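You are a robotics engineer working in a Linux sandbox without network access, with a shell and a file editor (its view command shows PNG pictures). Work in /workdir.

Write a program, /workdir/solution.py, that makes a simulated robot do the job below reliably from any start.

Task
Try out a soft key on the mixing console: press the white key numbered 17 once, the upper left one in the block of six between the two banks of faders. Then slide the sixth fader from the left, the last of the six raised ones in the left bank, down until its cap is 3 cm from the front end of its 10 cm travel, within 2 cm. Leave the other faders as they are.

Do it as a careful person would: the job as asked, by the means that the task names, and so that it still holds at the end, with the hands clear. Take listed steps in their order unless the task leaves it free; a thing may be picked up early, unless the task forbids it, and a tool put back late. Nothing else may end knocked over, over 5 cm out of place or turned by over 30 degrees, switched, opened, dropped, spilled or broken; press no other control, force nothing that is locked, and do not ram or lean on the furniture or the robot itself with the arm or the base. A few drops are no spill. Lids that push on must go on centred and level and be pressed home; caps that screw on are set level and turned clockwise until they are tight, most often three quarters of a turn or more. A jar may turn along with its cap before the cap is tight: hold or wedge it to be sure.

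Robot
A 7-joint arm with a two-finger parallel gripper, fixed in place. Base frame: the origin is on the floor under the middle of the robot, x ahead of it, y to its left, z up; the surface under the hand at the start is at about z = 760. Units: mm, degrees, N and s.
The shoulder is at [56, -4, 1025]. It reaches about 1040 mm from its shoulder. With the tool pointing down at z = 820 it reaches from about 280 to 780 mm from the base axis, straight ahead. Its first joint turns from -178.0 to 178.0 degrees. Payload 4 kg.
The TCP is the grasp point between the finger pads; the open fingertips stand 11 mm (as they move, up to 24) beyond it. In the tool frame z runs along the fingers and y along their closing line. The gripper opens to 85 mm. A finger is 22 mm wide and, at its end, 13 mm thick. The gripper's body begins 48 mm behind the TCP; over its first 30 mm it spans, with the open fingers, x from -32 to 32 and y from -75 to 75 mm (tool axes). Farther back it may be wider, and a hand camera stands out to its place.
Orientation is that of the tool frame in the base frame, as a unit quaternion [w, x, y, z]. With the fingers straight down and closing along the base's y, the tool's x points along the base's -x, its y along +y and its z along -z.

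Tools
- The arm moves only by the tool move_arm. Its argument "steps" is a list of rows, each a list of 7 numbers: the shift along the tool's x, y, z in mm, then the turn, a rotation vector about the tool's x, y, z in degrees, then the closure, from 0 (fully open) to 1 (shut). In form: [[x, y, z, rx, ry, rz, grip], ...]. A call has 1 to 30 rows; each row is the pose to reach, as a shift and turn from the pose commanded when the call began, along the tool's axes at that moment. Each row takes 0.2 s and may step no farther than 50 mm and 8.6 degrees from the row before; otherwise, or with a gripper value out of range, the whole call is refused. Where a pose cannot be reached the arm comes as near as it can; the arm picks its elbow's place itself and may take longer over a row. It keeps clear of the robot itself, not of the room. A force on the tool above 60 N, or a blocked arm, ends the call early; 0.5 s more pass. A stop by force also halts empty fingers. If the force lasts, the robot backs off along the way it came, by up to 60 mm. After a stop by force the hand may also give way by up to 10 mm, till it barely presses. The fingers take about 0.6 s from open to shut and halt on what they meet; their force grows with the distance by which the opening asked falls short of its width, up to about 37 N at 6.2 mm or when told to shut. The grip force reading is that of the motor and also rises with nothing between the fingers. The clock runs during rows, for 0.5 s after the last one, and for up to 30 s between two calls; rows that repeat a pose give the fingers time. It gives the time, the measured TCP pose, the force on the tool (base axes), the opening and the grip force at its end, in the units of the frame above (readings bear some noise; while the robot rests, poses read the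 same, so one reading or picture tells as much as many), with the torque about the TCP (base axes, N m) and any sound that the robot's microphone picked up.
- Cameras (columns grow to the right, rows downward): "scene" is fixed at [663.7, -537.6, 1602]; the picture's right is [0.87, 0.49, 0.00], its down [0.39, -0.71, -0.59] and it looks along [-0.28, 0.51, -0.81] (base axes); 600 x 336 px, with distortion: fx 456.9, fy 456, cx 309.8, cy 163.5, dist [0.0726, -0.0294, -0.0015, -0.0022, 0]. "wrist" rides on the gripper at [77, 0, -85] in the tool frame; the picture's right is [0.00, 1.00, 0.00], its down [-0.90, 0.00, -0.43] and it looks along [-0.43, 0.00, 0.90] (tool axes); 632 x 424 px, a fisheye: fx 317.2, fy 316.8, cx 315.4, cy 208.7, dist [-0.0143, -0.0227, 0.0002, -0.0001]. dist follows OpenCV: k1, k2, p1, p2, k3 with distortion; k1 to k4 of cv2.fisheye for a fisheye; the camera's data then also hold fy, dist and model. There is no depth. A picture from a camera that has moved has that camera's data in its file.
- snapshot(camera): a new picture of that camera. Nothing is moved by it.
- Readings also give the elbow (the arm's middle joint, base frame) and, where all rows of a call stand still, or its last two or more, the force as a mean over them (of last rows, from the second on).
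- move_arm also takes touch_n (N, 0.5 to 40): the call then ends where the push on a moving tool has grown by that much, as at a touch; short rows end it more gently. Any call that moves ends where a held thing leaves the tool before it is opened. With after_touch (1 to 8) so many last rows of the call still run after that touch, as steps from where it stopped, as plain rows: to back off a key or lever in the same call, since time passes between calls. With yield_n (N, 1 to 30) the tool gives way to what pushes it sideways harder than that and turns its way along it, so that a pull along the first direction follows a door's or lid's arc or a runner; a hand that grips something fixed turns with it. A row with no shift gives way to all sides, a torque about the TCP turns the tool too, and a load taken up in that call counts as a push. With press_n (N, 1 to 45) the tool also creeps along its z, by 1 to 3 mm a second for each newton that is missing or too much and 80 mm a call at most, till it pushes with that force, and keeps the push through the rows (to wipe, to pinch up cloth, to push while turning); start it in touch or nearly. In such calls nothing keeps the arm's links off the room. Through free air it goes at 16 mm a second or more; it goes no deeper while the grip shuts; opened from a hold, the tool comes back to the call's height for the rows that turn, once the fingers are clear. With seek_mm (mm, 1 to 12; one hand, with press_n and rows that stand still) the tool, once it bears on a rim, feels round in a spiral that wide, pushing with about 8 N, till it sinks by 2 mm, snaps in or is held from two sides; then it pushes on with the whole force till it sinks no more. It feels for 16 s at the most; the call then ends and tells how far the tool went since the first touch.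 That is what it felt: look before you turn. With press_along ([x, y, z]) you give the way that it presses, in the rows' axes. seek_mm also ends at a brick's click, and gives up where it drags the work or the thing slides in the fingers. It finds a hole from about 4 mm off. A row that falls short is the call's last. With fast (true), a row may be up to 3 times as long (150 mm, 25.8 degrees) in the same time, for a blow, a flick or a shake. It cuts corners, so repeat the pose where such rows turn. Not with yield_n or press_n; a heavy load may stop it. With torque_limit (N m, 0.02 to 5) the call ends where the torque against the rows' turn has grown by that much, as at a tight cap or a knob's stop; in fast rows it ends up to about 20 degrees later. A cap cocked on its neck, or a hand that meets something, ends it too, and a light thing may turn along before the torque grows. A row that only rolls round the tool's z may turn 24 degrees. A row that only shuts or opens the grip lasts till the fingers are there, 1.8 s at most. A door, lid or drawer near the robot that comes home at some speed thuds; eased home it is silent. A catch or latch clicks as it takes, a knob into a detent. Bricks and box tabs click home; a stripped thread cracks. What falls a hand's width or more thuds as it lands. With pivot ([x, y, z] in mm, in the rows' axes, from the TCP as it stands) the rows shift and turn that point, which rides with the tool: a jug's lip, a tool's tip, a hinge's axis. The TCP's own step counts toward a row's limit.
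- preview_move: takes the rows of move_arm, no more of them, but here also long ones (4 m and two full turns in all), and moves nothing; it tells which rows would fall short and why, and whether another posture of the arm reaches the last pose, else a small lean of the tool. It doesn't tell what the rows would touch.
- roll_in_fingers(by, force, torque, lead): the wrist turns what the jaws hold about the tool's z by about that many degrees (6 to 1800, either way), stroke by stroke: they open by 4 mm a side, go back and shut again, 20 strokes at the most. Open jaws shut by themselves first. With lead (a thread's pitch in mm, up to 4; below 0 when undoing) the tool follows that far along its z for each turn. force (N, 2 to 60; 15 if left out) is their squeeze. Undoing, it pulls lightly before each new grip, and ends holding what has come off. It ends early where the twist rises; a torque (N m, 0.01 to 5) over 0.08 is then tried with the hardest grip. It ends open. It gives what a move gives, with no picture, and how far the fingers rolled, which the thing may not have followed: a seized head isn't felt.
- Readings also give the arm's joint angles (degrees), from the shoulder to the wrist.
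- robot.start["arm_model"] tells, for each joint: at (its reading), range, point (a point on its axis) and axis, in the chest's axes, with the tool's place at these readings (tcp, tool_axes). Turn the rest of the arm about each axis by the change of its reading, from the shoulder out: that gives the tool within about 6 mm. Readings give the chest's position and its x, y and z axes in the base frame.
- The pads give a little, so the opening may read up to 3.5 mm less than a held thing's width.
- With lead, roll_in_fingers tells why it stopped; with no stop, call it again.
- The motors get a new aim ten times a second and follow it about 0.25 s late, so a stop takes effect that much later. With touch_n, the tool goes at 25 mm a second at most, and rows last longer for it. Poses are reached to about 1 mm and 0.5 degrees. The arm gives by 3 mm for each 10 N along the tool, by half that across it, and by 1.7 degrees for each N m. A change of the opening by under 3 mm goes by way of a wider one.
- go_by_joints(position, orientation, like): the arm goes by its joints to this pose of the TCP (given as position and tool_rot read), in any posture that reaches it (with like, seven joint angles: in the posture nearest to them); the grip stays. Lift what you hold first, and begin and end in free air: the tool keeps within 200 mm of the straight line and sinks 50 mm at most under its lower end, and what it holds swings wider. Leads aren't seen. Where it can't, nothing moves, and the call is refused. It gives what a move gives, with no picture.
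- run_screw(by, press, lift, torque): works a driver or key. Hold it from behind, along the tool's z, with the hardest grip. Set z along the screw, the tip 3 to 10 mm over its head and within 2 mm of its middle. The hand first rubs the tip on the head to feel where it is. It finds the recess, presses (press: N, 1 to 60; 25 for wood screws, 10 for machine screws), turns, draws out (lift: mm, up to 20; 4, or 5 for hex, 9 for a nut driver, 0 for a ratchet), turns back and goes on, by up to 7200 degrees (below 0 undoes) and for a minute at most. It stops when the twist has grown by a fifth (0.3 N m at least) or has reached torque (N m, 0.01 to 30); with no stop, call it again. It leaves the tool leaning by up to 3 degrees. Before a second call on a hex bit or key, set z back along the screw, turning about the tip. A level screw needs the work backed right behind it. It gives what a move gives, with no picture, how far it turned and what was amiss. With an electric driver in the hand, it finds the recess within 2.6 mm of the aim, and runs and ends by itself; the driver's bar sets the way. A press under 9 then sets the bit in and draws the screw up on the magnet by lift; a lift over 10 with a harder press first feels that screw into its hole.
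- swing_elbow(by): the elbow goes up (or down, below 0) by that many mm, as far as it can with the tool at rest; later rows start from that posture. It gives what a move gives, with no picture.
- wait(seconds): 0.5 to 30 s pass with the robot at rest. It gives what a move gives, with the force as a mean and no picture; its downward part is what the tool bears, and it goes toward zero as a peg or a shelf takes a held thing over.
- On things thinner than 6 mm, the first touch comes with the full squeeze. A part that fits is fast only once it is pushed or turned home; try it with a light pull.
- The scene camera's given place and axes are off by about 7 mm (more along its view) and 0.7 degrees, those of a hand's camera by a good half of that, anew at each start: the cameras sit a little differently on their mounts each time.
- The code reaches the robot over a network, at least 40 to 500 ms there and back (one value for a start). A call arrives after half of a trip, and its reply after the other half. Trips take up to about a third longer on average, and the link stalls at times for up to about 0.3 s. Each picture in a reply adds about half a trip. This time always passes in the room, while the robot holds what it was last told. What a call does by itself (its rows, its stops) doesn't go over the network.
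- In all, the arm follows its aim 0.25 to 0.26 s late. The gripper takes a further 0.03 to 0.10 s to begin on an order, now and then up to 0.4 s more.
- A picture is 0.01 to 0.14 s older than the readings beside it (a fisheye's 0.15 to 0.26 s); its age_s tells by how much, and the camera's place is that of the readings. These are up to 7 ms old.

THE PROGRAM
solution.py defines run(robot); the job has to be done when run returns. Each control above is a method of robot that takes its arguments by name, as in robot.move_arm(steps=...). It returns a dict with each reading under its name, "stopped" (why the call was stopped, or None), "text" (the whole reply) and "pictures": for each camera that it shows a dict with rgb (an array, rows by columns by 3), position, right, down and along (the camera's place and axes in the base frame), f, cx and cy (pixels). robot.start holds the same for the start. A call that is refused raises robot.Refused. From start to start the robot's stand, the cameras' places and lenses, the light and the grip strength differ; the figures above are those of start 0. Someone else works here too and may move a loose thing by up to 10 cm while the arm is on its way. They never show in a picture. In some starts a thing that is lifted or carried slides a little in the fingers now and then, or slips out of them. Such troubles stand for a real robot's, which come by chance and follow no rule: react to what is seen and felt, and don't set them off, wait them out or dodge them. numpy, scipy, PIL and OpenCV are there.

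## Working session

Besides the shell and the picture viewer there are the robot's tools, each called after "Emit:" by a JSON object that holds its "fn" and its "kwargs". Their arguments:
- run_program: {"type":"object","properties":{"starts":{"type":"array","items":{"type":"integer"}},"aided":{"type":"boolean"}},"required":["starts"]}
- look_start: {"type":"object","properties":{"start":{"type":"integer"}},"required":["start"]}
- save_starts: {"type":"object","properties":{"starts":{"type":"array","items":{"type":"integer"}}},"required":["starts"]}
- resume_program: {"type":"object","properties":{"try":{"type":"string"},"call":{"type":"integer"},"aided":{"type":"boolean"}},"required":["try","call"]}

Start 0 reads:
time_s: 0.0
position: [269.3, -262.5, 1169.2]
tool_rot: [0.0, 0.0, 1.0, 0.0]
contact_force: [0.3, 0.9, -0.7]
wrist_torque: [0.0, -0.01, -0.02]
width: 85.2
finger_force: 0.1
joint angles: [-49.2, 3.1, 2.6, 80.7, -0.1, 96.2, -128.2]
elbow: [71.7, -20.7, 1446.7]
chest position: [-0.0, 0.1, 1024.6]
chest axes: [[1.0, 0.0, 0.0], [0.0, 1.0, 0.0], [0.0, 0.0, 1.0]]
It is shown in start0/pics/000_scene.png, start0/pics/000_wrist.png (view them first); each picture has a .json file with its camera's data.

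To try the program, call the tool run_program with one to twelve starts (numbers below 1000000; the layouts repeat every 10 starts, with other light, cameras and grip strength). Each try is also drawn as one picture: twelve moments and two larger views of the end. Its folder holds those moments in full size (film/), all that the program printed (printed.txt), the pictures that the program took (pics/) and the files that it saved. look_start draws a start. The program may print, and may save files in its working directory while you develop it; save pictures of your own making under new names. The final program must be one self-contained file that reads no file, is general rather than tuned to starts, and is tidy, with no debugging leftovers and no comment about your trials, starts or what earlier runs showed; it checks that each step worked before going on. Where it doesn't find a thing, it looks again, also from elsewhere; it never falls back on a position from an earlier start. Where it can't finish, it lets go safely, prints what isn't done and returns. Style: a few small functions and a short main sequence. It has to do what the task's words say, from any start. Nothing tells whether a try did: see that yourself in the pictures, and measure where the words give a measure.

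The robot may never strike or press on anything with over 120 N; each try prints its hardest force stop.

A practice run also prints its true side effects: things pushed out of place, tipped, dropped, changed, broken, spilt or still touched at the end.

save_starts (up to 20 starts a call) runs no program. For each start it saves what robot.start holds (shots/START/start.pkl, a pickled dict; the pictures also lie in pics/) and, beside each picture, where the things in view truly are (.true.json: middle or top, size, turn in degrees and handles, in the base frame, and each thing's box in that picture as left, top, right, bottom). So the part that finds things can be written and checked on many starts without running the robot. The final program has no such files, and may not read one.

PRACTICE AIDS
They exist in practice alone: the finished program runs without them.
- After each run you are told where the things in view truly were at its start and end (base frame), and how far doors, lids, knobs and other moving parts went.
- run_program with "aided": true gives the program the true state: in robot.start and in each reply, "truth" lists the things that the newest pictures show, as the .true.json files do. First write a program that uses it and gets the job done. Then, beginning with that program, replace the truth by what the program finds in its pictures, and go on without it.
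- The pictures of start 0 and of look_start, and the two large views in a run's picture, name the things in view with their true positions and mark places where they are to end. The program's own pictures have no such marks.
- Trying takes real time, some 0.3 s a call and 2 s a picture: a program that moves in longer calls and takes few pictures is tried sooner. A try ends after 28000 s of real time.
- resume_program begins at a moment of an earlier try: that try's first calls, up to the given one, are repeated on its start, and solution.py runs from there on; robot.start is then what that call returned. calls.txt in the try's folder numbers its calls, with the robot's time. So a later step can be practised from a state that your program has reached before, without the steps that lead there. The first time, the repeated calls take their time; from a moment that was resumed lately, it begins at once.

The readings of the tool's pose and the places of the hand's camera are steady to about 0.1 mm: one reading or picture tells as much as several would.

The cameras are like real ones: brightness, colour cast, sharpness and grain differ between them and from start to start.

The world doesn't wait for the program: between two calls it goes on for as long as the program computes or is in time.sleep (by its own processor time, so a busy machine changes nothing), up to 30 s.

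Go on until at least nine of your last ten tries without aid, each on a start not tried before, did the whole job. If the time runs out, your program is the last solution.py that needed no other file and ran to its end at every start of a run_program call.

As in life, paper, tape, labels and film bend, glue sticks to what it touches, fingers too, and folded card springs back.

```bash
cd /workdir; ls -laR . | head -50; cat start0/pics/*.json
```

```text
.:
total 16
drwxr-xr-x  4 agent agent 4096 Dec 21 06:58 .
drwxr-xr-x 22 root  root  4096 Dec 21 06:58 ..
drwxr-xr-x  2 agent agent 4096 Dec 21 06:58 pics
drwxr-xr-x  3 agent agent 4096 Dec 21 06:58 start0

./pics:
total 8
drwxr-xr-x 2 agent agent 4096 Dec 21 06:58 .
drwxr-xr-x 4 agent agent 4096 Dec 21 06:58 ..

./start0:
total 12
drwxr-xr-x 3 agent agent 4096 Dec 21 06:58 .
drwxr-xr-x 4 agent agent 4096 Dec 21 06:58 ..
drwxr-xr-x 2 agent agent 4096 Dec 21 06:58 pics

./start0/pics:
total 648
drwxr-xr-x 2 agent agent   4096 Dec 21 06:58 .
drwxr-xr-x 3 agent agent   4096 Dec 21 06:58 ..
-rw-r--r-- 1 agent agent    275 Jan  1  1970 000_scene.json
-rw-r--r-- 1 agent agent 307696 Jan  1  1970 000_scene.png
-rw-r--r-- 1 agent agent    274 Jan  1  1970 000_wrist.json
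-rw-r--r-- 1 agent agent 334273 Jan  1  1970 000_wrist.png
{"position": [663.7, -537.6, 1602.0], "right": [0.8736, 0.4866, 0.0], "down": [0.3944, -0.7081, -0.5858], "along": [-0.285, 0.5117, -0.8105], "f": 456.9, "cx": 309.8, "cy": 163.5, "fy": 456.0, "dist": [0.0726, -0.0294, -0.0015, -0.0022, 0], "model": "radial", "age_s": 0.028}{"position": [193.8, -262.3, 1254.2], "right": [0.0004, 1.0, -0.0002], "down": [0.9029, -0.0003, 0.4299], "along": [0.4299, -0.0004, -0.9029], "f": 317.2, "cx": 315.4, "cy": 208.7, "fy": 316.8, "dist": [-0.0143, -0.0227, 0.0002, -0.0001], "model": "fisheye", "age_s": 0.223}
```

View /workdir/start0/pics/000_scene.png

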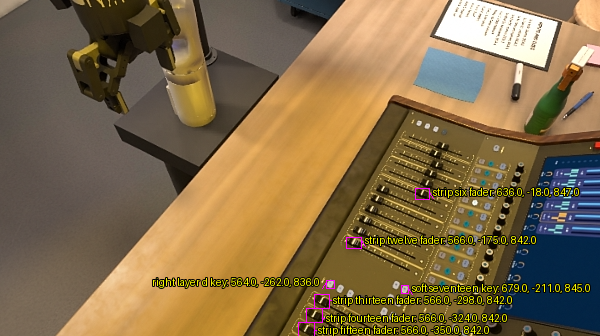

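View /workdir/start0/pics/000_wrist.png

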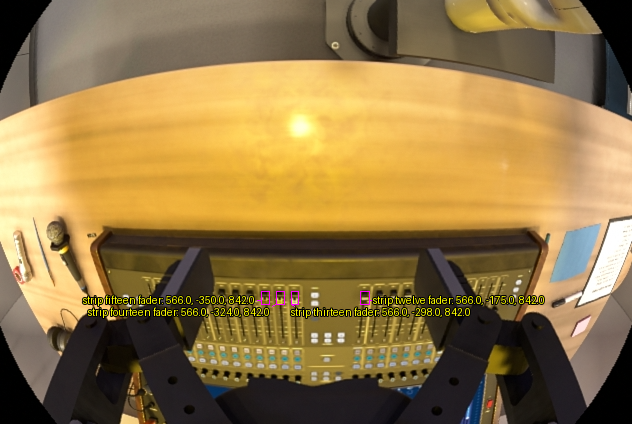

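Emit:
{"fn": "save_starts", "kwargs": {"starts": [0,1,2,3,4,5,6,7,8,9,10,11,12,13,14,15,16,17,18,19]}}

```text
shots/0: start.pkl, pics/000_scene.true.json, pics/000_wrist.true.json
shots/1: start.pkl, pics/000_scene.true.json, pics/000_wrist.true.json
shots/2: start.pkl, pics/000_scene.true.json, pics/000_wrist.true.json
shots/3: start.pkl, pics/000_scene.true.json, pics/000_wrist.true.json
shots/4: start.pkl, pics/000_scene.true.json, pics/000_wrist.true.json
shots/5: start.pkl, pics/000_scene.true.json, pics/000_wrist.true.json
shots/6: start.pkl, pics/000_scene.true.json, pics/000_wrist.true.json
shots/7: start.pkl, pics/000_scene.true.json, pics/000_wrist.true.json
shots/8: start.pkl, pics/000_scene.true.json, pics/000_wrist.true.json
shots/9: start.pkl, pics/000_scene.true.json, pics/000_wrist.true.json
shots/10: start.pkl, pics/000_scene.true.json, pics/000_wrist.true.json
shots/11: start.pkl, pics/000_scene.true.json, pics/000_wrist.true.json
shots/12: start.pkl, pics/000_scene.true.json, pics/000_wrist.true.json
shots/13: start.pkl, pics/000_scene.true.json, pics/000_wrist.true.json
shots/14: start.pkl, pics/000_scene.true.json, pics/000_wrist.true.json
shots/15: start.pkl, pics/000_scene.true.json, pics/000_wrist.true.json
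shots/16: start.pkl, pics/000_scene.true.json, pics/000_wrist.true.json
shots/17: start.pkl, pics/000_scene.true.json, pics/000_wrist.true.json
shots/18: start.pkl, pics/000_scene.true.json, pics/000_wrist.true.json
shots/19: start.pkl, pics/000_scene.true.json, pics/000_wrist.true.json
```

Emit:
{"fn": "look_start", "kwargs": {"start": 1}}

```text
time_s: 0.0
position: [357.7, -289.0, 1099.8]
tool_rot: [0.0, 0.0, 1.0, 0.0]
contact_force: [-0.4, -1.1, 0.1]
wrist_torque: [0.0, -0.01, -0.03]
width: 85.4
finger_force: 0.1
joint angles: [-41.0, 13.8, 4.5, 80.6, -1.1, 85.6, -134.6]
elbow: [133.0, -67.8, 1437.5]
chest position: [-0.0, 0.1, 1024.7]
chest axes: [[1.0, -0.0002, 0.0], [0.0002, 1.0, 0.0], [0.0, 0.0, 1.0]]
pictures: runs/002_start1/pics/000_scene.png, runs/002_start1/pics/000_wrist.png
```

```bash
cd /workdir; ls -R shots/0 runs; cat shots/0/pics/*.true.json; python3 -c "
import pickle
d=pickle.load(open('shots/0/start.pkl','rb'))
for k,v in d.items():
    if k=='pictures':
        for c,p in v.items(): print(c,{a:(b.shape if a=='rgb' else b) for a,b in p.items()})
    else: print(k,repr(v))
"; nproc; python3 -c "import cv2,scipy,numpy;print(cv2.__version__,scipy.__version__,numpy.__version__)"
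```

```text
runs:
002_start1

runs/002_start1:
pics

runs/002_start1/pics:
000_scene.json
000_scene.png
000_wrist.json
000_wrist.png

shots/0:
pics
start.pkl

shots/0/pics:
000_scene.json
000_scene.png
000_scene.true.json
000_wrist.json
000_wrist.png
000_wrist.true.json
{"time_s": 0.0, "things": [{"name": "soft seventeen key", "centre": [679.0, -211.0, 845.0], "handles": [[679.0, -211.0, 847.0]], "moves": "slides", "axis": [0.07, 0.0, -1.0], "now": -0.0, "shut_open": [0.0, 2.0], "box": [401, 285, 408, 293]}, {"name": "strip six fader", "centre": [636.0, -18.0, 847.0], "handles": [[636.0, -18.0, 849.0]], "moves": "slides", "axis": [1.0, 0.0, 0.07], "now": 70.5, "shut_open": [0.0, 100.0], "box": [415, 188, 429, 199]}, {"name": "strip thirteen fader", "centre": [566.0, -298.0, 842.0], "handles": [[566.0, -298.0, 844.0]], "moves": "slides", "axis": [1.0, 0.0, 0.07], "now": -0.0, "shut_open": [0.0, 100.0], "box": [314, 294, 329, 308]}, {"name": "right layer d key", "centre": [564.0, -262.0, 836.0], "handles": [[564.0, -262.0, 839.0]], "moves": "slides", "axis": [0.07, 0.0, -1.0], "now": -0.0, "shut_open": [0.0, 2.0], "box": [326, 280, 334, 288]}, {"name": "strip fourteen fader", "centre": [566.0, -324.0, 842.0], "handles": [[566.0, -324.0, 844.0]], "moves": "slides", "axis": [1.0, 0.0, 0.07], "now": -0.0, "shut_open": [0.0, 100.0], "box": [306, 308, 322, 322]}, {"name": "strip twelve fader", "centre": [566.0, -175.0, 842.0], "handles": [[566.0, -175.0, 844.0]], "moves": "slides", "axis": [1.0, 0.0, 0.07], "now": -0.0, "shut_open": [0.0, 100.0], "box": [346, 237, 361, 248]}, {"name": "strip fifteen fader", "centre": [566.0, -350.0, 842.0], "handles": [[566.0, -350.0, 844.0]], "moves": "slides", "axis": [1.0, 0.0, 0.07], "now": -0.0, "shut_open": [0.0, 100.0], "box": [298, 322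, 314, 337]}]}{"time_s": 0.0, "things": [{"name": "soft seventeen key", "centre": [679.0, -211.0, 845.0], "handles": [[679.0, -211.0, 847.0]], "moves": "slides", "axis": [0.07, 0.0, -1.0], "now": -0.0, "shut_open": [0.0, 2.0]}, {"name": "strip six fader", "centre": [636.0, -18.0, 847.0], "handles": [[636.0, -18.0, 849.0]], "moves": "slides", "axis": [1.0, 0.0, 0.07], "now": 70.5, "shut_open": [0.0, 100.0]}, {"name": "strip thirteen fader", "centre": [566.0, -298.0, 842.0], "handles": [[566.0, -298.0, 844.0]], "moves": "slides", "axis": [1.0, 0.0, 0.07], "now": -0.0, "shut_open": [0.0, 100.0], "box": [291, 291, 298, 304]}, {"name": "right layer d key", "centre": [564.0, -262.0, 836.0], "handles": [[564.0, -262.0, 839.0]], "moves": "slides", "axis": [0.07, 0.0, -1.0], "now": -0.0, "shut_open": [0.0, 2.0]}, {"name": "strip fourteen fader", "centre": [566.0, -324.0, 842.0], "handles": [[566.0, -324.0, 844.0]], "moves": "slides", "axis": [1.0, 0.0, 0.07], "now": -0.0, "shut_open": [0.0, 100.0], "box": [276, 291, 284, 304]}, {"name": "strip twelve fader", "centre": [566.0, -175.0, 842.0], "handles": [[566.0, -175.0, 844.0]], "moves": "slides", "axis": [1.0, 0.0, 0.07], "now": -0.0, "shut_open": [0.0, 100.0], "box": [360, 291, 369, 304]}, {"name": "strip fifteen fader", "centre": [566.0, -350.0, 842.0], "handles": [[566.0, -350.0, 844.0]], "moves": "slides", "axis": [1.0, 0.0, 0.07], "now": -0.0, "shut_open": [0.0, 100.0], "box": [261, 291, 269, 304]}]}stopped None
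text 'time_s: 0.0\nposition: [269.3, -262.5, 1169.2]\ntool_rot: [0.0, 0.0, 1.0, 0.0]\ncontact_force: [0.3, 0.9, -0.7]\nwrist_torque: [0.0, -0.01, -0.02]\nwidth: 85.2\nfinger_force: 0.1\njoint angles: [-49.2, 3.1, 2.6, 80.7, -0.1, 96.2, -128.2]\nelbow: [71.7, -20.7, 1446.7]\nchest position: [-0.0, 0.1, 1024.6]\nchest axes: [[1.0, 0.0, 0.0], [0.0, 1.0, 0.0], [0.0, 0.0, 1.0]]'
time_s 0.0
position [269.3, -262.5, 1169.2]
tool_rot [0.0, 0.0, 1.0, 0.0]
contact_force [0.3, 0.9, -0.7]
wrist_torque [0.0, -0.01, -0.02]
width 85.2
finger_force 0.1
joint angles [-49.2, 3.1, 2.6, 80.7, -0.1, 96.2, -128.2]
elbow [71.7, -20.7, 1446.7]
chest position [-0.0, 0.1, 1024.6]
chest axes [[1.0, 0.0, 0.0], [0.0, 1.0, 0.0], [0.0, 0.0, 1.0]]
scene {'position': array([ 663.7, -537.6, 1602. ]), 'right': array([0.8736, 0.4866, 0.    ]), 'down': array([ 0.3944, -0.7081, -0.5858]), 'along': array([-0.285 ,  0.5117, -0.8105]), 'f': 456.9, 'cx': 309.8, 'cy': 163.5, 'fy': 456.0, 'dist': array([ 0.0726, -0.0294, -0.0015, -0.0022,  0.    ]), 'model': 'radial', 'age_s': 0.028, 'rgb': (336, 600, 3)}
wrist {'position': array([ 193.8, -262.3, 1254.2]), 'right': array([ 4.e-04,  1.e+00, -2.e-04]), 'down': array([ 9.029e-01, -3.000e-04,  4.299e-01]), 'along': array([ 4.299e-01, -4.000e-04, -9.029e-01]), 'f': 317.2, 'cx': 315.4, 'cy': 208.7, 'fy': 316.8, 'dist': array([-0.0143, -0.0227,  0.0002, -0.0001]), 'model': 'fisheye', 'age_s': 0.223, 'rgb': (424, 632, 3)}
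arm_model {'at': [-49.23, 3.1, 2.62, 80.73, -0.15, 96.18, -128.18], 'range': [[-175.0, 175.0], [-126.0, 126.0], [-175.0, 175.0], [2.0, 145.0], [-175.0, 175.0], [-117.0, 117.0], [-175.0, 175.0]], 'point': [[60.0, 0.0, -128.4], [55.9, -3.5, 0.0], [58.5, -16.3, 210.1], [71.0, -21.0, 420.1], [204.1, -179.9, 442.5], [269.3, -262.6, 453.9], [269.4, -262.5, 286.5]], 'axis': [[0.0, 0.0, 1.0], [0.7573, 0.6531, 0.0], [-0.0353, 0.041, -0.9985], [0.7863, 0.6178, -0.0025], [-0.6144, 0.7816, -0.1076], [0.7862, 0.618, 0.0001], [0.0, -0.0001, 1.0]], 'slides': [False, False, False, False, False, False, False], 'tcp': [269.4, -262.5, 144.4], 'tool_axes': [[-1.0, 0.0001, 0.0], [0.0001, 1.0, 0.0001], [0.0, 0.0001, -1.0]]}
2
4.12.0 1.16.1 2.3.5
```

```bash
cd /workdir; mkdir -p view; python3 -c "
import pickle,numpy as np,cv2
for cam in ['scene','wrist']:
    ims=[]
    for s in range(10):
        d=pickle.load(open(f'shots/{s}/start.pkl','rb'))
        im=np.ascontiguousarray(d['pictures'][cam]['rgb'][:,:,::-1])
        cv2.putText(im,str(s),(10,30),0,1,(0,0,255),2)
        ims.append(im)
        if cam=='scene': print(s,d['position'],d['tool_rot'],d['pictures']['scene']['position'],im.shape, d['pictures']['wrist']['rgb'].shape)
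    h=max(i.shape[0] for i in ims);w=max(i.shape[1] for i in ims)
    ims=[cv2.copyMakeBorder(i,0,h-i.shape[0],0,w-i.shape[1],0) for i in ims]+[np.zeros((h,w,3),np.uint8)]*2
    cv2.imwrite(f'view/all_{cam}.png',np.vstack([np.hstack(ims[i*3:i*3+3]) for i in range(4)]))
"
```

```text
0 [269.3, -262.5, 1169.2] [0.0, 0.0, 1.0, 0.0] [ 663.7 -537.6 1602. ] (336, 600, 3) (424, 632, 3)
1 [357.7, -289.0, 1099.8] [0.0, 0.0, 1.0, 0.0] [ 779.4 -446.3 1613.5] (336, 600, 3) (424, 632, 3)
2 [364.1, -94.9, 1161.0] [0.0, 0.0, 1.0, 0.0] [ 902.1 -250.4 1595.2] (336, 600, 3) (424, 632, 3)
3 [426.4, -172.5, 1138.3] [0.0, 0.0, 1.0, 0.0] [ 831.7 -404.  1593.2] (336, 600, 3) (424, 632, 3)
4 [318.4, -200.4, 1194.6] [0.0, 0.0, 1.0, 0.0] [ 715.8 -566.2 1498.4] (336, 600, 3) (424, 632, 3)
5 [456.3, -106.6, 1096.8] [0.0, 0.0, 1.0, 0.0] [ 165.   391.9 1467.8] (336, 600, 3) (424, 632, 3)
6 [434.5, 29.3, 1116.7] [0.001, 0.0, 1.0, 0.0] [ 906.7  208.6 1551.6] (336, 600, 3) (424, 632, 3)
7 [378.5, -252.2, 1190.0] [0.0, 0.0, 1.0, 0.0] [ 732.3  272.5 1613.5] (336, 600, 3) (424, 632, 3)
8 [372.4, -52.8, 1191.2] [0.0, 0.0, 1.0, 0.0] [1111.1 -211.9 1386. ] (336, 600, 3) (424, 632, 3)
9 [458.6, -34.1, 1115.8] [0.0, 0.0, 1.0, 0.0] [1076.4 -242.7 1449.7] (336, 600, 3) (424, 632, 3)
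```

View /workdir/view/all_scene.png

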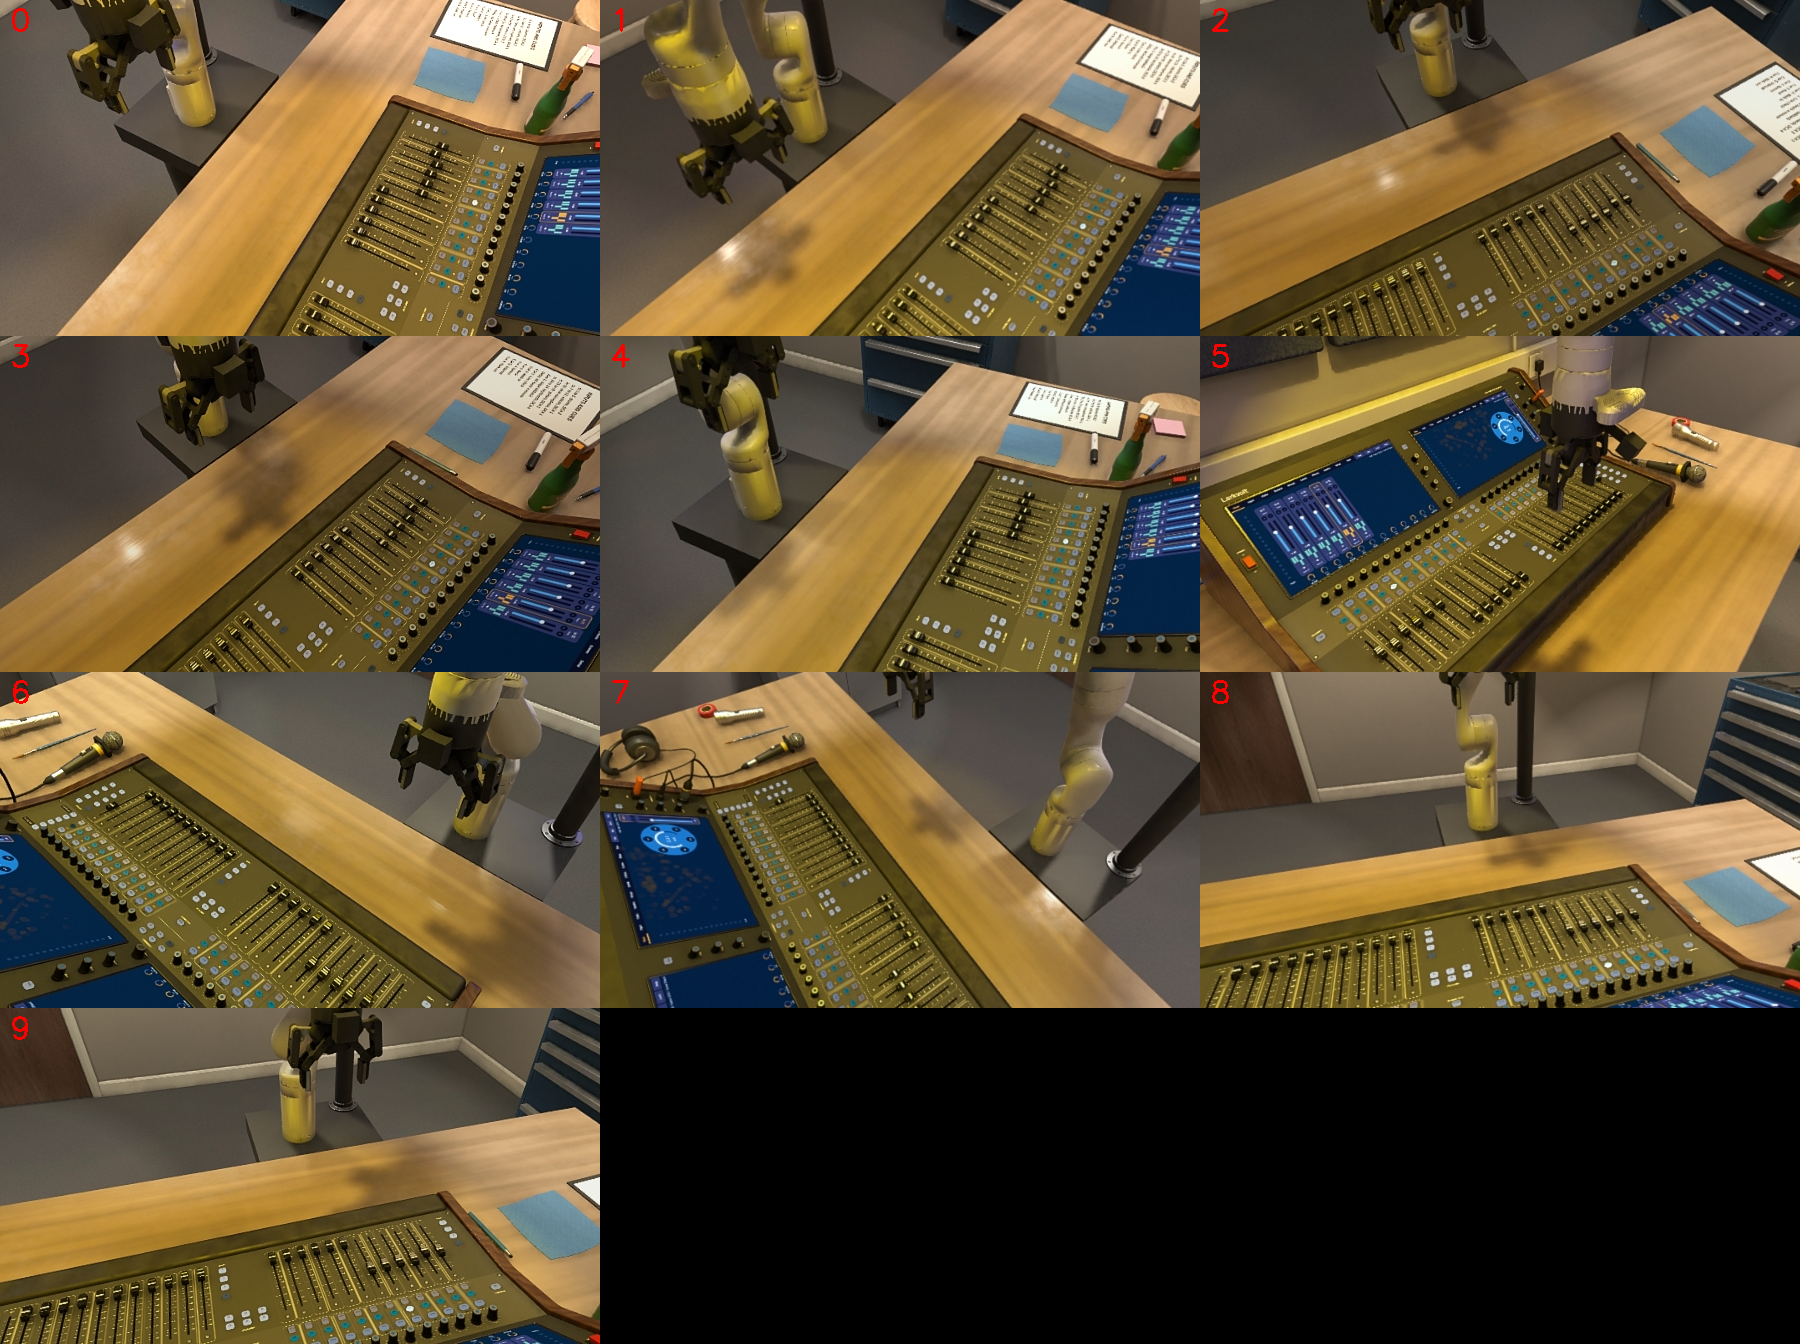

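View /workdir/view/all_wrist.png

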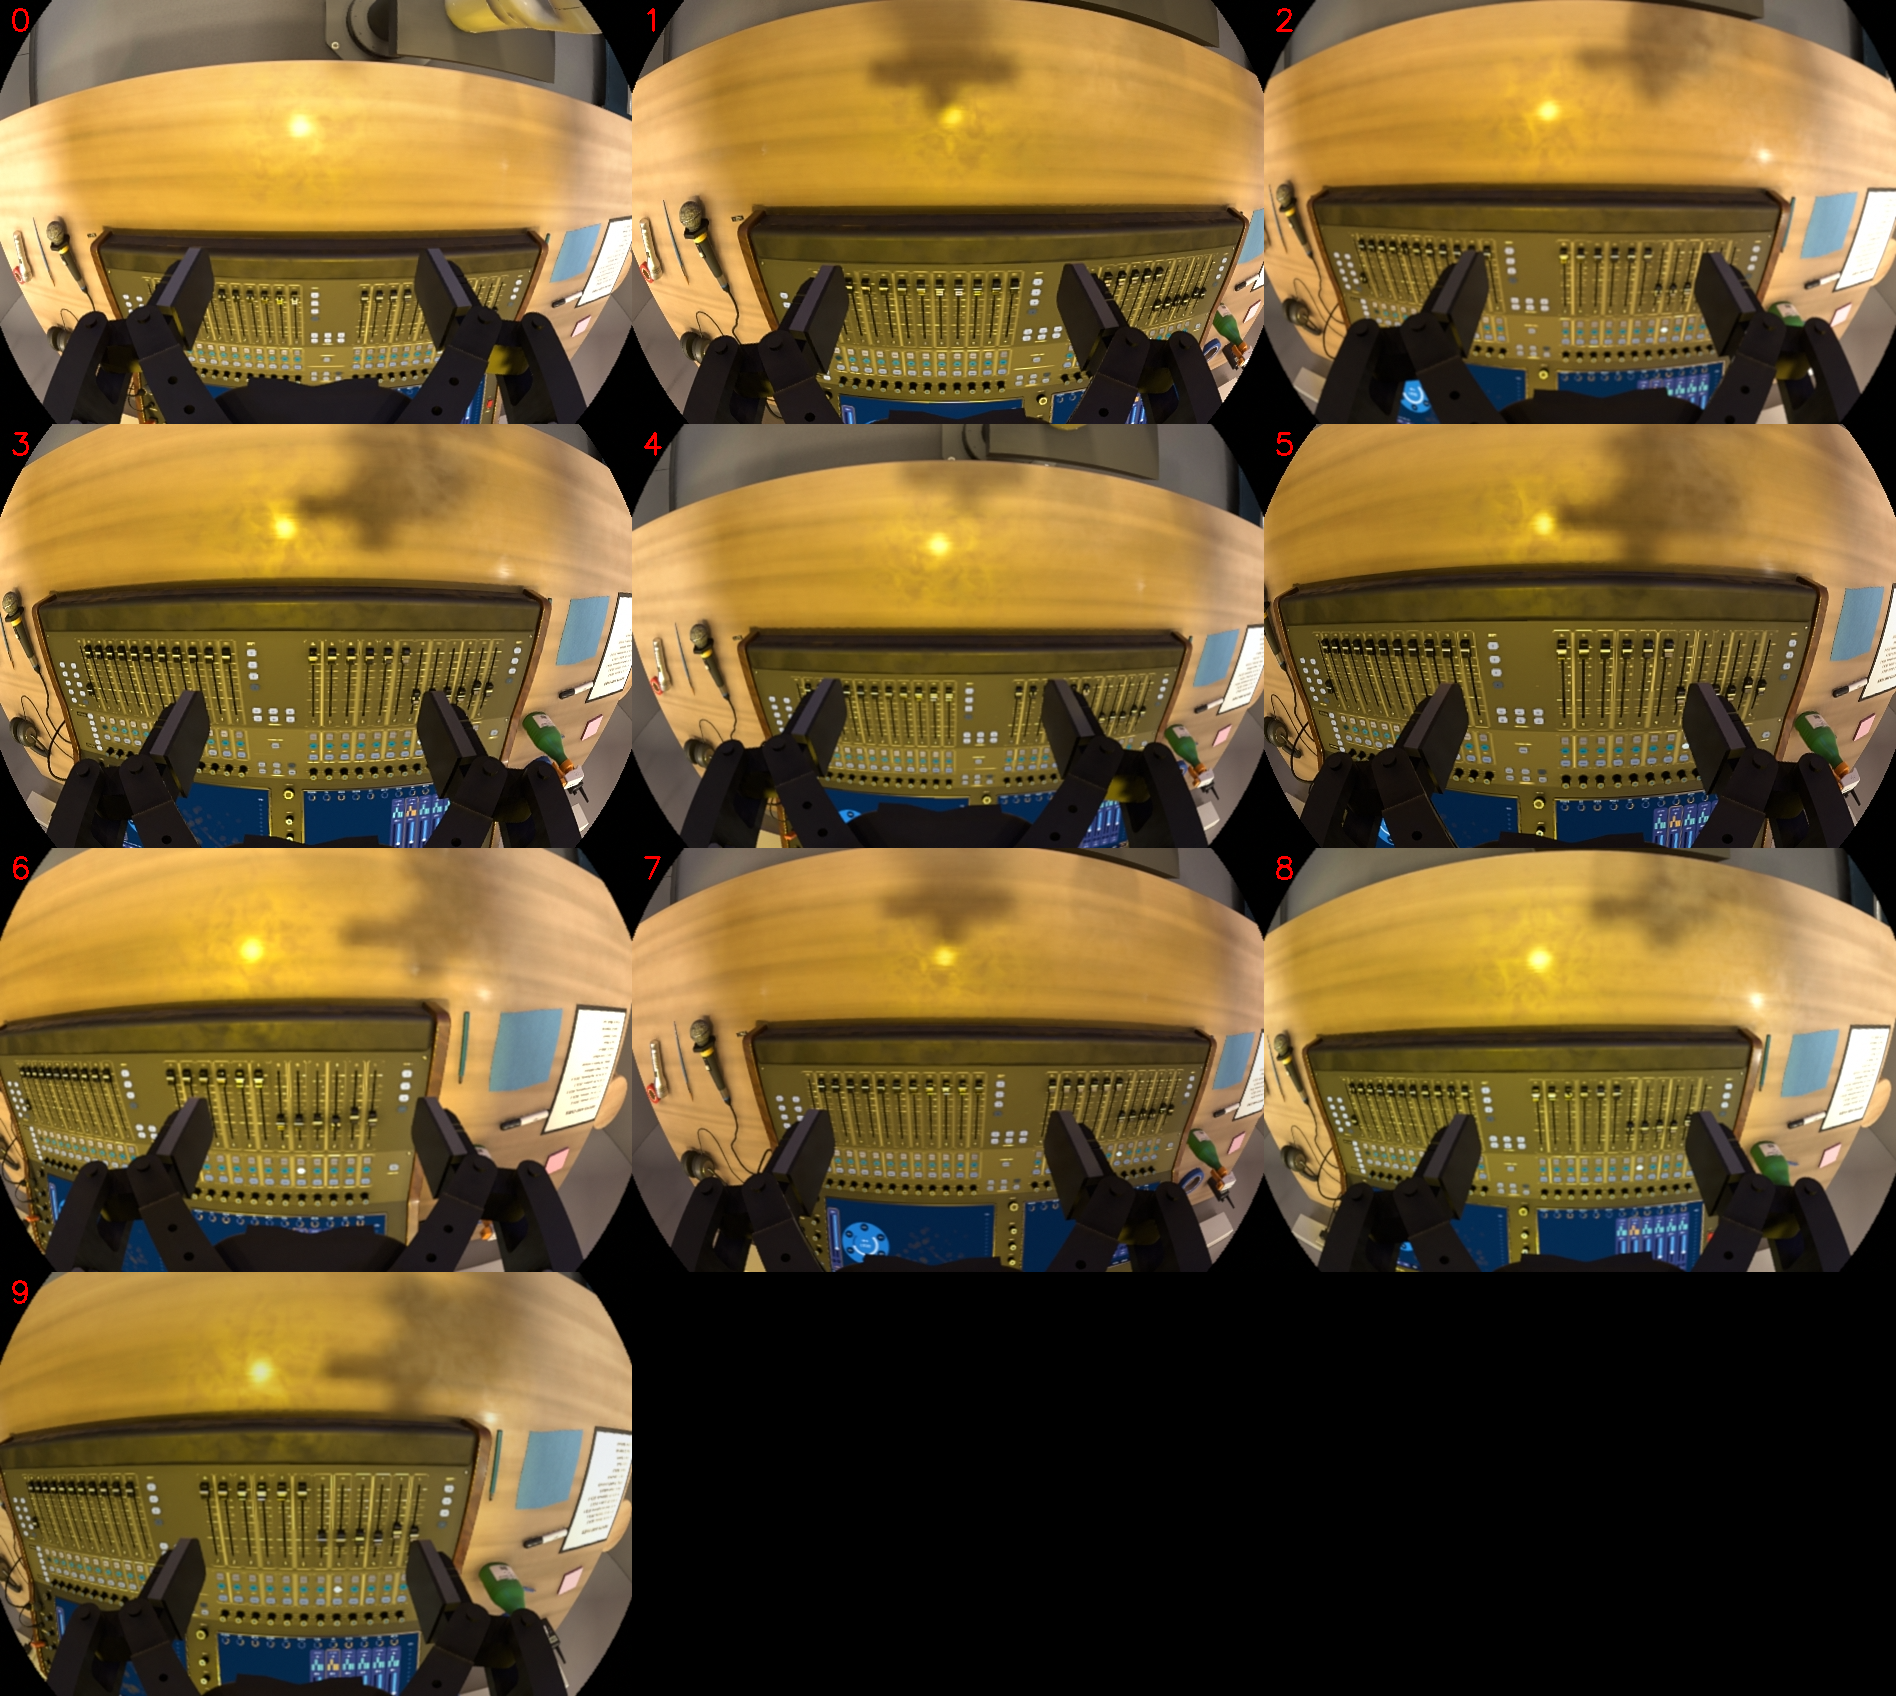

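```bash
cd /workdir; python3 -c "
import json
for s in range(20):
    T={}
    for c in ['scene','wrist']:
        for t in json.load(open(f'shots/{s}/pics/000_{c}.true.json'))['things']: T[t['name']]=t
    print(s)
    if s<11:
      for n,t in T.items(): print('   ',n,t['centre'],t.get('axis'),t.get('now'))
    else: print(T['soft seventeen key']['centre'],T['strip six fader']['now'])
"
```

```text
0
    soft seventeen key [679.0, -211.0, 845.0] [0.07, 0.0, -1.0] -0.0
    strip six fader [636.0, -18.0, 847.0] [1.0, 0.0, 0.07] 70.5
    strip thirteen fader [566.0, -298.0, 842.0] [1.0, 0.0, 0.07] -0.0
    right layer d key [564.0, -262.0, 836.0] [0.07, 0.0, -1.0] -0.0
    strip fourteen fader [566.0, -324.0, 842.0] [1.0, 0.0, 0.07] -0.0
    strip twelve fader [566.0, -175.0, 842.0] [1.0, 0.0, 0.07] -0.0
    strip fifteen fader [566.0, -350.0, 842.0] [1.0, 0.0, 0.07] -0.0
1
    soft seventeen key [679.0, -112.0, 845.0] [0.07, 0.0, -1.0] -0.0
    strip six fader [636.0, 82.0, 847.0] [1.0, 0.0, 0.07] 70.5
    strip sixteen fader [566.0, -277.0, 842.0] [1.0, 0.0, 0.07] -0.0
    strip seventeen fader [566.0, -303.0, 842.0] [1.0, 0.0, 0.07] -0.0
    strip fifteen fader [566.0, -251.0, 842.0] [1.0, 0.0, 0.07] -0.0
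    strip eighteen fader [566.0, -329.0, 842.0] [1.0, 0.0, 0.07] -0.0
    strip fourteen fader [566.0, -224.0, 842.0] [1.0, 0.0, 0.07] -0.0
    strip nineteen fader [566.0, -355.0, 842.0] [1.0, 0.0, 0.07] -0.0
    strip thirteen fader [566.0, -198.0, 842.0] [1.0, 0.0, 0.07] -0.0
    strip twenty fader [566.0, -382.0, 842.0] [1.0, 0.0, 0.07] -0.0
    strip twenty-one fader [566.0, -408.0, 842.0] [1.0, 0.0, 0.07] -0.0
    right layer d key [564.0, -163.0, 836.0] [0.07, 0.0, -1.0] -0.0
    strip twenty-two fader [566.0, -434.0, 842.0] [1.0, 0.0, 0.07] -0.0
    right layer c key [583.0, -163.0, 838.0] [0.07, 0.0, -1.0] -0.0
    right layer b key [602.0, -163.0, 839.0] [0.07, 0.0, -1.0] -0.0
    right layer a key [621.0, -163.0, 840.0] [0.07, 0.0, -1.0] -0.0
2
    soft seventeen key [679.0, -162.0, 845.0] [0.07, 0.0, -1.0] -0.0
    strip six fader [636.0, 32.0, 847.0] [1.0, 0.0, 0.07] 70.5
    strip eleven fader [566.0, -99.0, 842.0] [1.0, 0.0, 0.07] -0.0
    strip ten fader [566.0, -73.0, 842.0] [1.0, 0.0, 0.07] -0.0
    strip twelve fader [566.0, -126.0, 842.0] [1.0, 0.0, 0.07] -0.0
    strip nine fader [566.0, -47.0, 842.0] [1.0, 0.0, 0.07] -0.0
    strip eight fader [566.0, -21.0, 842.0] [1.0, 0.0, 0.07] -0.0
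    strip seven fader [566.0, 5.0, 842.0] [1.0, 0.0, 0.07] -0.0
    right layer d key [564.0, -213.0, 836.0] [0.07, 0.0, -1.0] -0.0
    strip thirteen fader [566.0, -248.0, 842.0] [1.0, 0.0, 0.07] -0.0
    right layer c key [583.0, -213.0, 838.0] [0.07, 0.0, -1.0] -0.0
    right layer b key [602.0, -213.0, 839.0] [0.07, 0.0, -1.0] -0.0
    strip fourteen fader [566.0, -274.0, 842.0] [1.0, 0.0, 0.07] -0.0
    right layer a key [621.0, -213.0, 840.0] [0.07, 0.0, -1.0] -0.0
    strip fifteen fader [566.0, -301.0, 842.0] [1.0, 0.0, 0.07] -0.0
    soft eighteen key [664.0, -162.0, 843.0] [0.07, 0.0, -1.0] -0.0
3
    soft seventeen key [679.0, -212.0, 845.0] [0.07, 0.0, -1.0] -0.0
    strip six fader [636.0, -18.0, 847.0] [1.0, 0.0, 0.07] 70.5
    strip twelve fader [566.0, -176.0, 842.0] [1.0, 0.0, 0.07] -0.0
    strip eleven fader [566.0, -149.0, 842.0] [1.0, 0.0, 0.07] -0.0
    strip ten fader [566.0, -123.0, 842.0] [1.0, 0.0, 0.07] -0.0
    strip nine fader [566.0, -97.0, 842.0] [1.0, 0.0, 0.07] -0.0
    strip eight fader [566.0, -71.0, 842.0] [1.0, 0.0, 0.07] -0.0
    right layer d key [564.0, -263.0, 836.0] [0.07, 0.0, -1.0] -0.0
    strip thirteen fader [566.0, -298.0, 842.0] [1.0, 0.0, 0.07] -0.0
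    right layer c key [583.0, -263.0, 838.0] [0.07, 0.0, -1.0] -0.0
    strip seven fader [566.0, -45.0, 842.0] [1.0, 0.0, 0.07] -0.0
    right layer b key [602.0, -263.0, 839.0] [0.07, 0.0, -1.0] -0.0
    strip fourteen fader [566.0, -324.0, 842.0] [1.0, 0.0, 0.07] -0.0
    right layer a key [621.0, -263.0, 840.0] [0.07, 0.0, -1.0] -0.0
    strip fifteen fader [566.0, -351.0, 842.0] [1.0, 0.0, 0.07] -0.0
    soft eighteen key [664.0, -212.0, 843.0] [0.07, 0.0, -1.0] -0.0
4
    soft seventeen key [679.0, -112.0, 845.0] [0.07, 0.0, -1.0] -0.0
    strip six fader [636.0, 82.0, 847.0] [1.0, 0.0, 0.07] 70.5
    strip thirteen fader [566.0, -198.0, 842.0] [1.0, 0.0, 0.07] -0.0
    strip fourteen fader [566.0, -224.0, 842.0] [1.0, 0.0, 0.07] -0.0
    strip fifteen fader [566.0, -251.0, 842.0] [1.0, 0.0, 0.07] -0.0
    right layer d key [564.0, -163.0, 836.0] [0.07, 0.0, -1.0] -0.0
    strip sixteen fader [566.0, -277.0, 842.0] [1.0, 0.0, 0.07] -0.0
    strip seventeen fader [566.0, -303.0, 842.0] [1.0, 0.0, 0.07] -0.0
    right layer c key [583.0, -163.0, 838.0] [0.07, 0.0, -1.0] -0.0
    strip twelve fader [566.0, -76.0, 842.0] [1.0, 0.0, 0.07] -0.0
    strip eighteen fader [566.0, -329.0, 842.0] [1.0, 0.0, 0.07] -0.0
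5
    soft seventeen key [679.0, -162.0, 845.0] [0.07, 0.0, -1.0] -0.0
    strip six fader [636.0, 32.0, 847.0] [1.0, 0.0, 0.07] 70.5
    strip eleven fader [566.0, -99.0, 842.0] [1.0, 0.0, 0.07] -0.0
    strip twelve fader [566.0, -126.0, 842.0] [1.0, 0.0, 0.07] -0.0
    strip ten fader [566.0, -73.0, 842.0] [1.0, 0.0, 0.07] -0.0
    strip nine fader [566.0, -47.0, 842.0] [1.0, 0.0, 0.07] -0.0
    strip eight fader [566.0, -21.0, 842.0] [1.0, 0.0, 0.07] -0.0
    strip seven fader [566.0, 5.0, 842.0] [1.0, 0.0, 0.07] -0.0
    right layer d key [564.0, -213.0, 836.0] [0.07, 0.0, -1.0] -0.0
    right layer c key [583.0, -213.0, 838.0] [0.07, 0.0, -1.0] -0.0
    strip thirteen fader [566.0, -248.0, 842.0] [1.0, 0.0, 0.07] -0.0
    right layer b key [602.0, -213.0, 839.0] [0.07, 0.0, -1.0] -0.0
    right layer a key [621.0, -213.0, 840.0] [0.07, 0.0, -1.0] -0.0
    strip fourteen fader [566.0, -274.0, 842.0] [1.0, 0.0, 0.07] -0.0
    soft eighteen key [664.0, -162.0, 843.0] [0.07, 0.0, -1.0] -0.0
    strip fifteen fader [566.0, -301.0, 842.0] [1.0, 0.0, 0.07] -0.0
6
    soft seventeen key [679.0, -211.0, 845.0] [0.07, 0.0, -1.0] -0.0
    strip six fader [636.0, -18.0, 847.0] [1.0, 0.0, 0.07] 70.5
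    strip seven fader [566.0, -44.0, 842.0] [1.0, 0.0, 0.07] -0.0
    strip eight fader [566.0, -71.0, 842.0] [1.0, 0.0, 0.07] -0.0
    strip nine fader [566.0, -97.0, 842.0] [1.0, 0.0, 0.07] -0.0
    left layer d key [564.0, 158.0, 836.0] [0.07, 0.0, -1.0] -0.0
    strip four fader [635.0, 34.0, 847.0] [1.0, 0.0, 0.07] 69.0
    strip two fader [626.0, 87.0, 847.0] [1.0, 0.0, 0.07] 60.0
    strip five fader [636.0, 8.0, 847.0] [1.0, 0.0, 0.07] 70.5
    strip three fader [638.0, 60.0, 847.0] [1.0, 0.0, 0.07] 72.0
    strip ten fader [566.0, -123.0, 842.0] [1.0, 0.0, 0.07] -0.0
    left layer c key [583.0, 158.0, 838.0] [0.07, 0.0, -1.0] -0.0
    strip one fader [632.0, 113.0, 847.0] [1.0, 0.0, 0.07] 66.0
    left layer b key [602.0, 158.0, 839.0] [0.07, 0.0, -1.0] -0.0
    strip eleven fader [566.0, -149.0, 842.0] [1.0, 0.0, 0.07] -0.0
    left layer a key [621.0, 158.0, 840.0] [0.07, 0.0, -1.0] -0.0
7
    soft seventeen key [679.0, -112.0, 845.0] [0.07, 0.0, -1.0] -0.0
    strip six fader [636.0, 82.0, 847.0] [1.0, 0.0, 0.07] 70.5
    strip fifteen fader [566.0, -251.0, 842.0] [1.0, 0.0, 0.07] -0.0
    strip sixteen fader [566.0, -277.0, 842.0] [1.0, 0.0, 0.07] -0.0
    strip fourteen fader [566.0, -224.0, 842.0] [1.0, 0.0, 0.07] -0.0
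    strip seventeen fader [566.0, -303.0, 842.0] [1.0, 0.0, 0.07] -0.0
    strip thirteen fader [566.0, -198.0, 842.0] [1.0, 0.0, 0.07] -0.0
    strip eighteen fader [566.0, -329.0, 842.0] [1.0, 0.0, 0.07] -0.0
    strip nineteen fader [566.0, -355.0, 842.0] [1.0, 0.0, 0.07] -0.0
    strip twenty fader [566.0, -382.0, 842.0] [1.0, 0.0, 0.07] -0.0
    strip twenty-one fader [566.0, -408.0, 842.0] [1.0, 0.0, 0.07] -0.0
    strip twelve fader [566.0, -76.0, 842.0] [1.0, 0.0, 0.07] -0.0
    strip twenty-two fader [566.0, -434.0, 842.0] [1.0, 0.0, 0.07] -0.0
    strip eleven fader [566.0, -49.0, 842.0] [1.0, 0.0, 0.07] -0.0
    strip twenty-three fader [566.0, -460.0, 842.0] [1.0, 0.0, 0.07] -0.0
8
    soft seventeen key [679.0, -162.0, 845.0] [0.07, 0.0, -1.0] -0.0
    strip six fader [636.0, 32.0, 847.0] [1.0, 0.0, 0.07] 70.5
    strip nine fader [566.0, -47.0, 842.0] [1.0, 0.0, 0.07] -0.0
    strip ten fader [566.0, -73.0, 842.0] [1.0, 0.0, 0.07] -0.0
    strip eight fader [566.0, -21.0, 842.0] [1.0, 0.0, 0.07] -0.0
    strip eleven fader [566.0, -99.0, 842.0] [1.0, 0.0, 0.07] -0.0
    strip seven fader [566.0, 5.0, 842.0] [1.0, 0.0, 0.07] -0.0
    strip twelve fader [566.0, -126.0, 842.0] [1.0, 0.0, 0.07] -0.0
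    right layer d key [564.0, -213.0, 836.0] [0.07, 0.0, -1.0] -0.0
    right layer c key [583.0, -213.0, 838.0] [0.07, 0.0, -1.0] -0.0
    strip thirteen fader [566.0, -248.0, 842.0] [1.0, 0.0, 0.07] -0.0
    strip five fader [636.0, 58.0, 847.0] [1.0, 0.0, 0.07] 70.5
    right layer b key [602.0, -213.0, 839.0] [0.07, 0.0, -1.0] -0.0
9
    soft seventeen key [679.0, -212.0, 845.0] [0.07, 0.0, -1.0] -0.0
    strip six fader [636.0, -18.0, 847.0] [1.0, 0.0, 0.07] 70.5
    strip seven fader [566.0, -45.0, 842.0] [1.0, 0.0, 0.07] -0.0
    strip eight fader [566.0, -71.0, 842.0] [1.0, 0.0, 0.07] -0.0
    strip nine fader [566.0, -97.0, 842.0] [1.0, 0.0, 0.07] -0.0
    strip ten fader [566.0, -123.0, 842.0] [1.0, 0.0, 0.07] -0.0
    strip eleven fader [566.0, -149.0, 842.0] [1.0, 0.0, 0.07] -0.0
    strip five fader [636.0, 8.0, 847.0] [1.0, 0.0, 0.07] 70.5
    strip twelve fader [566.0, -176.0, 842.0] [1.0, 0.0, 0.07] -0.0
    strip four fader [635.0, 34.0, 847.0] [1.0, 0.0, 0.07] 69.0
    strip three fader [638.0, 60.0, 847.0] [1.0, 0.0, 0.07] 72.0
    strip two fader [626.0, 86.0, 847.0] [1.0, 0.0, 0.07] 60.0
    strip one fader [632.0, 113.0, 847.0] [1.0, 0.0, 0.07] 66.0
    left layer d key [564.0, 158.0, 836.0] [0.07, 0.0, -1.0] -0.0
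    left layer c key [583.0, 158.0, 838.0] [0.07, 0.0, -1.0] -0.0
    left layer b key [602.0, 158.0, 839.0] [0.07, 0.0, -1.0] -0.0
10
    soft seventeen key [679.0, -212.0, 845.0] [0.07, 0.0, -1.0] -0.0
    strip six fader [636.0, -18.0, 847.0] [1.0, 0.0, 0.07] 70.5
    strip seven fader [566.0, -45.0, 842.0] [1.0, 0.0, 0.07] -0.0
    strip eight fader [566.0, -71.0, 842.0] [1.0, 0.0, 0.07] -0.0
    strip nine fader [566.0, -97.0, 842.0] [1.0, 0.0, 0.07] -0.0
    strip ten fader [566.0, -123.0, 842.0] [1.0, 0.0, 0.07] -0.0
    strip eleven fader [566.0, -149.0, 842.0] [1.0, 0.0, 0.07] -0.0
    strip twelve fader [566.0, -176.0, 842.0] [1.0, 0.0, 0.07] -0.0
    strip five fader [636.0, 8.0, 847.0] [1.0, 0.0, 0.07] 70.5
    strip four fader [635.0, 34.0, 847.0] [1.0, 0.0, 0.07] 69.0
    strip three fader [638.0, 60.0, 847.0] [1.0, 0.0, 0.07] 72.0
    strip two fader [626.0, 86.0, 847.0] [1.0, 0.0, 0.07] 60.0
    strip one fader [632.0, 113.0, 847.0] [1.0, 0.0, 0.07] 66.0
    left layer d key [564.0, 158.0, 836.0] [0.07, 0.0, -1.0] -0.0
    right layer d key [564.0, -263.0, 836.0] [0.07, 0.0, -1.0] -0.0
    strip seven solo key [713.0, -45.0, 849.0] [0.24, 0.0, -0.97] -0.0
11
[679.0, -111.0, 845.0] 70.5
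12
[679.0, -162.0, 845.0] 70.5
13
[679.0, -212.0, 845.0] 70.5
14
[679.0, -111.0, 845.0] 70.5
15
[679.0, -161.0, 845.0] 70.5
16
[679.0, -212.0, 845.0] 70.5
17
[679.0, -112.0, 845.0] 70.5
18
[679.0, -161.0, 845.0] 70.5
19
[679.0, -211.0, 845.0] 70.5
```

```bash
cd /workdir; mkdir -p dev; cat > dev/motion.py <<'EOF'
import numpy as np, cv2, pickle
from scipy.spatial.transform import Rotation as Rot
DOWN = np.diag([-1.0, 1.0, -1.0])
class Arm:
    def __init__(s, robot):
        s.robot = robot; s.last = robot.start; s.grip = 0.0
    def pose(s):
        w,x,y,z = s.last["tool_rot"]
        return np.array(s.last["position"],float), Rot.from_quat([x,y,z,w]).as_matrix()
    def go(s, p, R, grip=None, step=40., hold=0, **kw):
        if grip is not None: s.grip = grip
        p0,R0 = s.pose()
        d = R0.T@(np.asarray(p,float)-p0); r = Rot.from_matrix(R0.T@R).as_rotvec(degrees=True)
        n = int(max(1,np.ceil(np.linalg.norm(d)/step),np.ceil(np.linalg.norm(r)/7)))
        rows = [[*(d*k/n),*(r*k/n),s.grip] for k in range(1,n+1)]
        rows += [rows[-1]]*hold
        s.last = s.robot.move_arm(steps=[[float(v) for v in r] for r in rows], **kw)
        return s.last
def truth(r,name):
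    return [t for t in (r["truth"]["things"] if isinstance(r["truth"],dict) else r["truth"]) if t["name"]==name][0]
EOF
cat dev/motion.py > solution.py; cat >> solution.py <<'EOF'
def run(robot):
    a = Arm(robot)
    print(robot.start["truth"])
    k = np.array(truth(robot.start,"soft seventeen key")["handles"][0])
    f = np.array(truth(robot.start,"strip six fader")["handles"][0])
    out=[]
    def look(p,R,g):
        r=a.go(p,R,g,hold=2)
        print(r["text"]); print(list(r["pictures"].keys()))
        s=robot.snapshot(camera="wrist")
        print(s["text"])
        out.append(dict(r=dict(r),s=dict(s)))
    look(k+[-60,80,200],DOWN,0)
    look(k+[-20,80,120],DOWN,0)
    look(k+[0,0,70],DOWN,0)
    look(k+[0,0,40],DOWN,0)
    look(k+[0,0,50],DOWN,1)
    look(f+[0,0,60],DOWN,0)
    look(f+[0,0,50],DOWN,1)
    pickle.dump(out,open("out.pkl","wb"))
EOF
```

```text
(no output)
```

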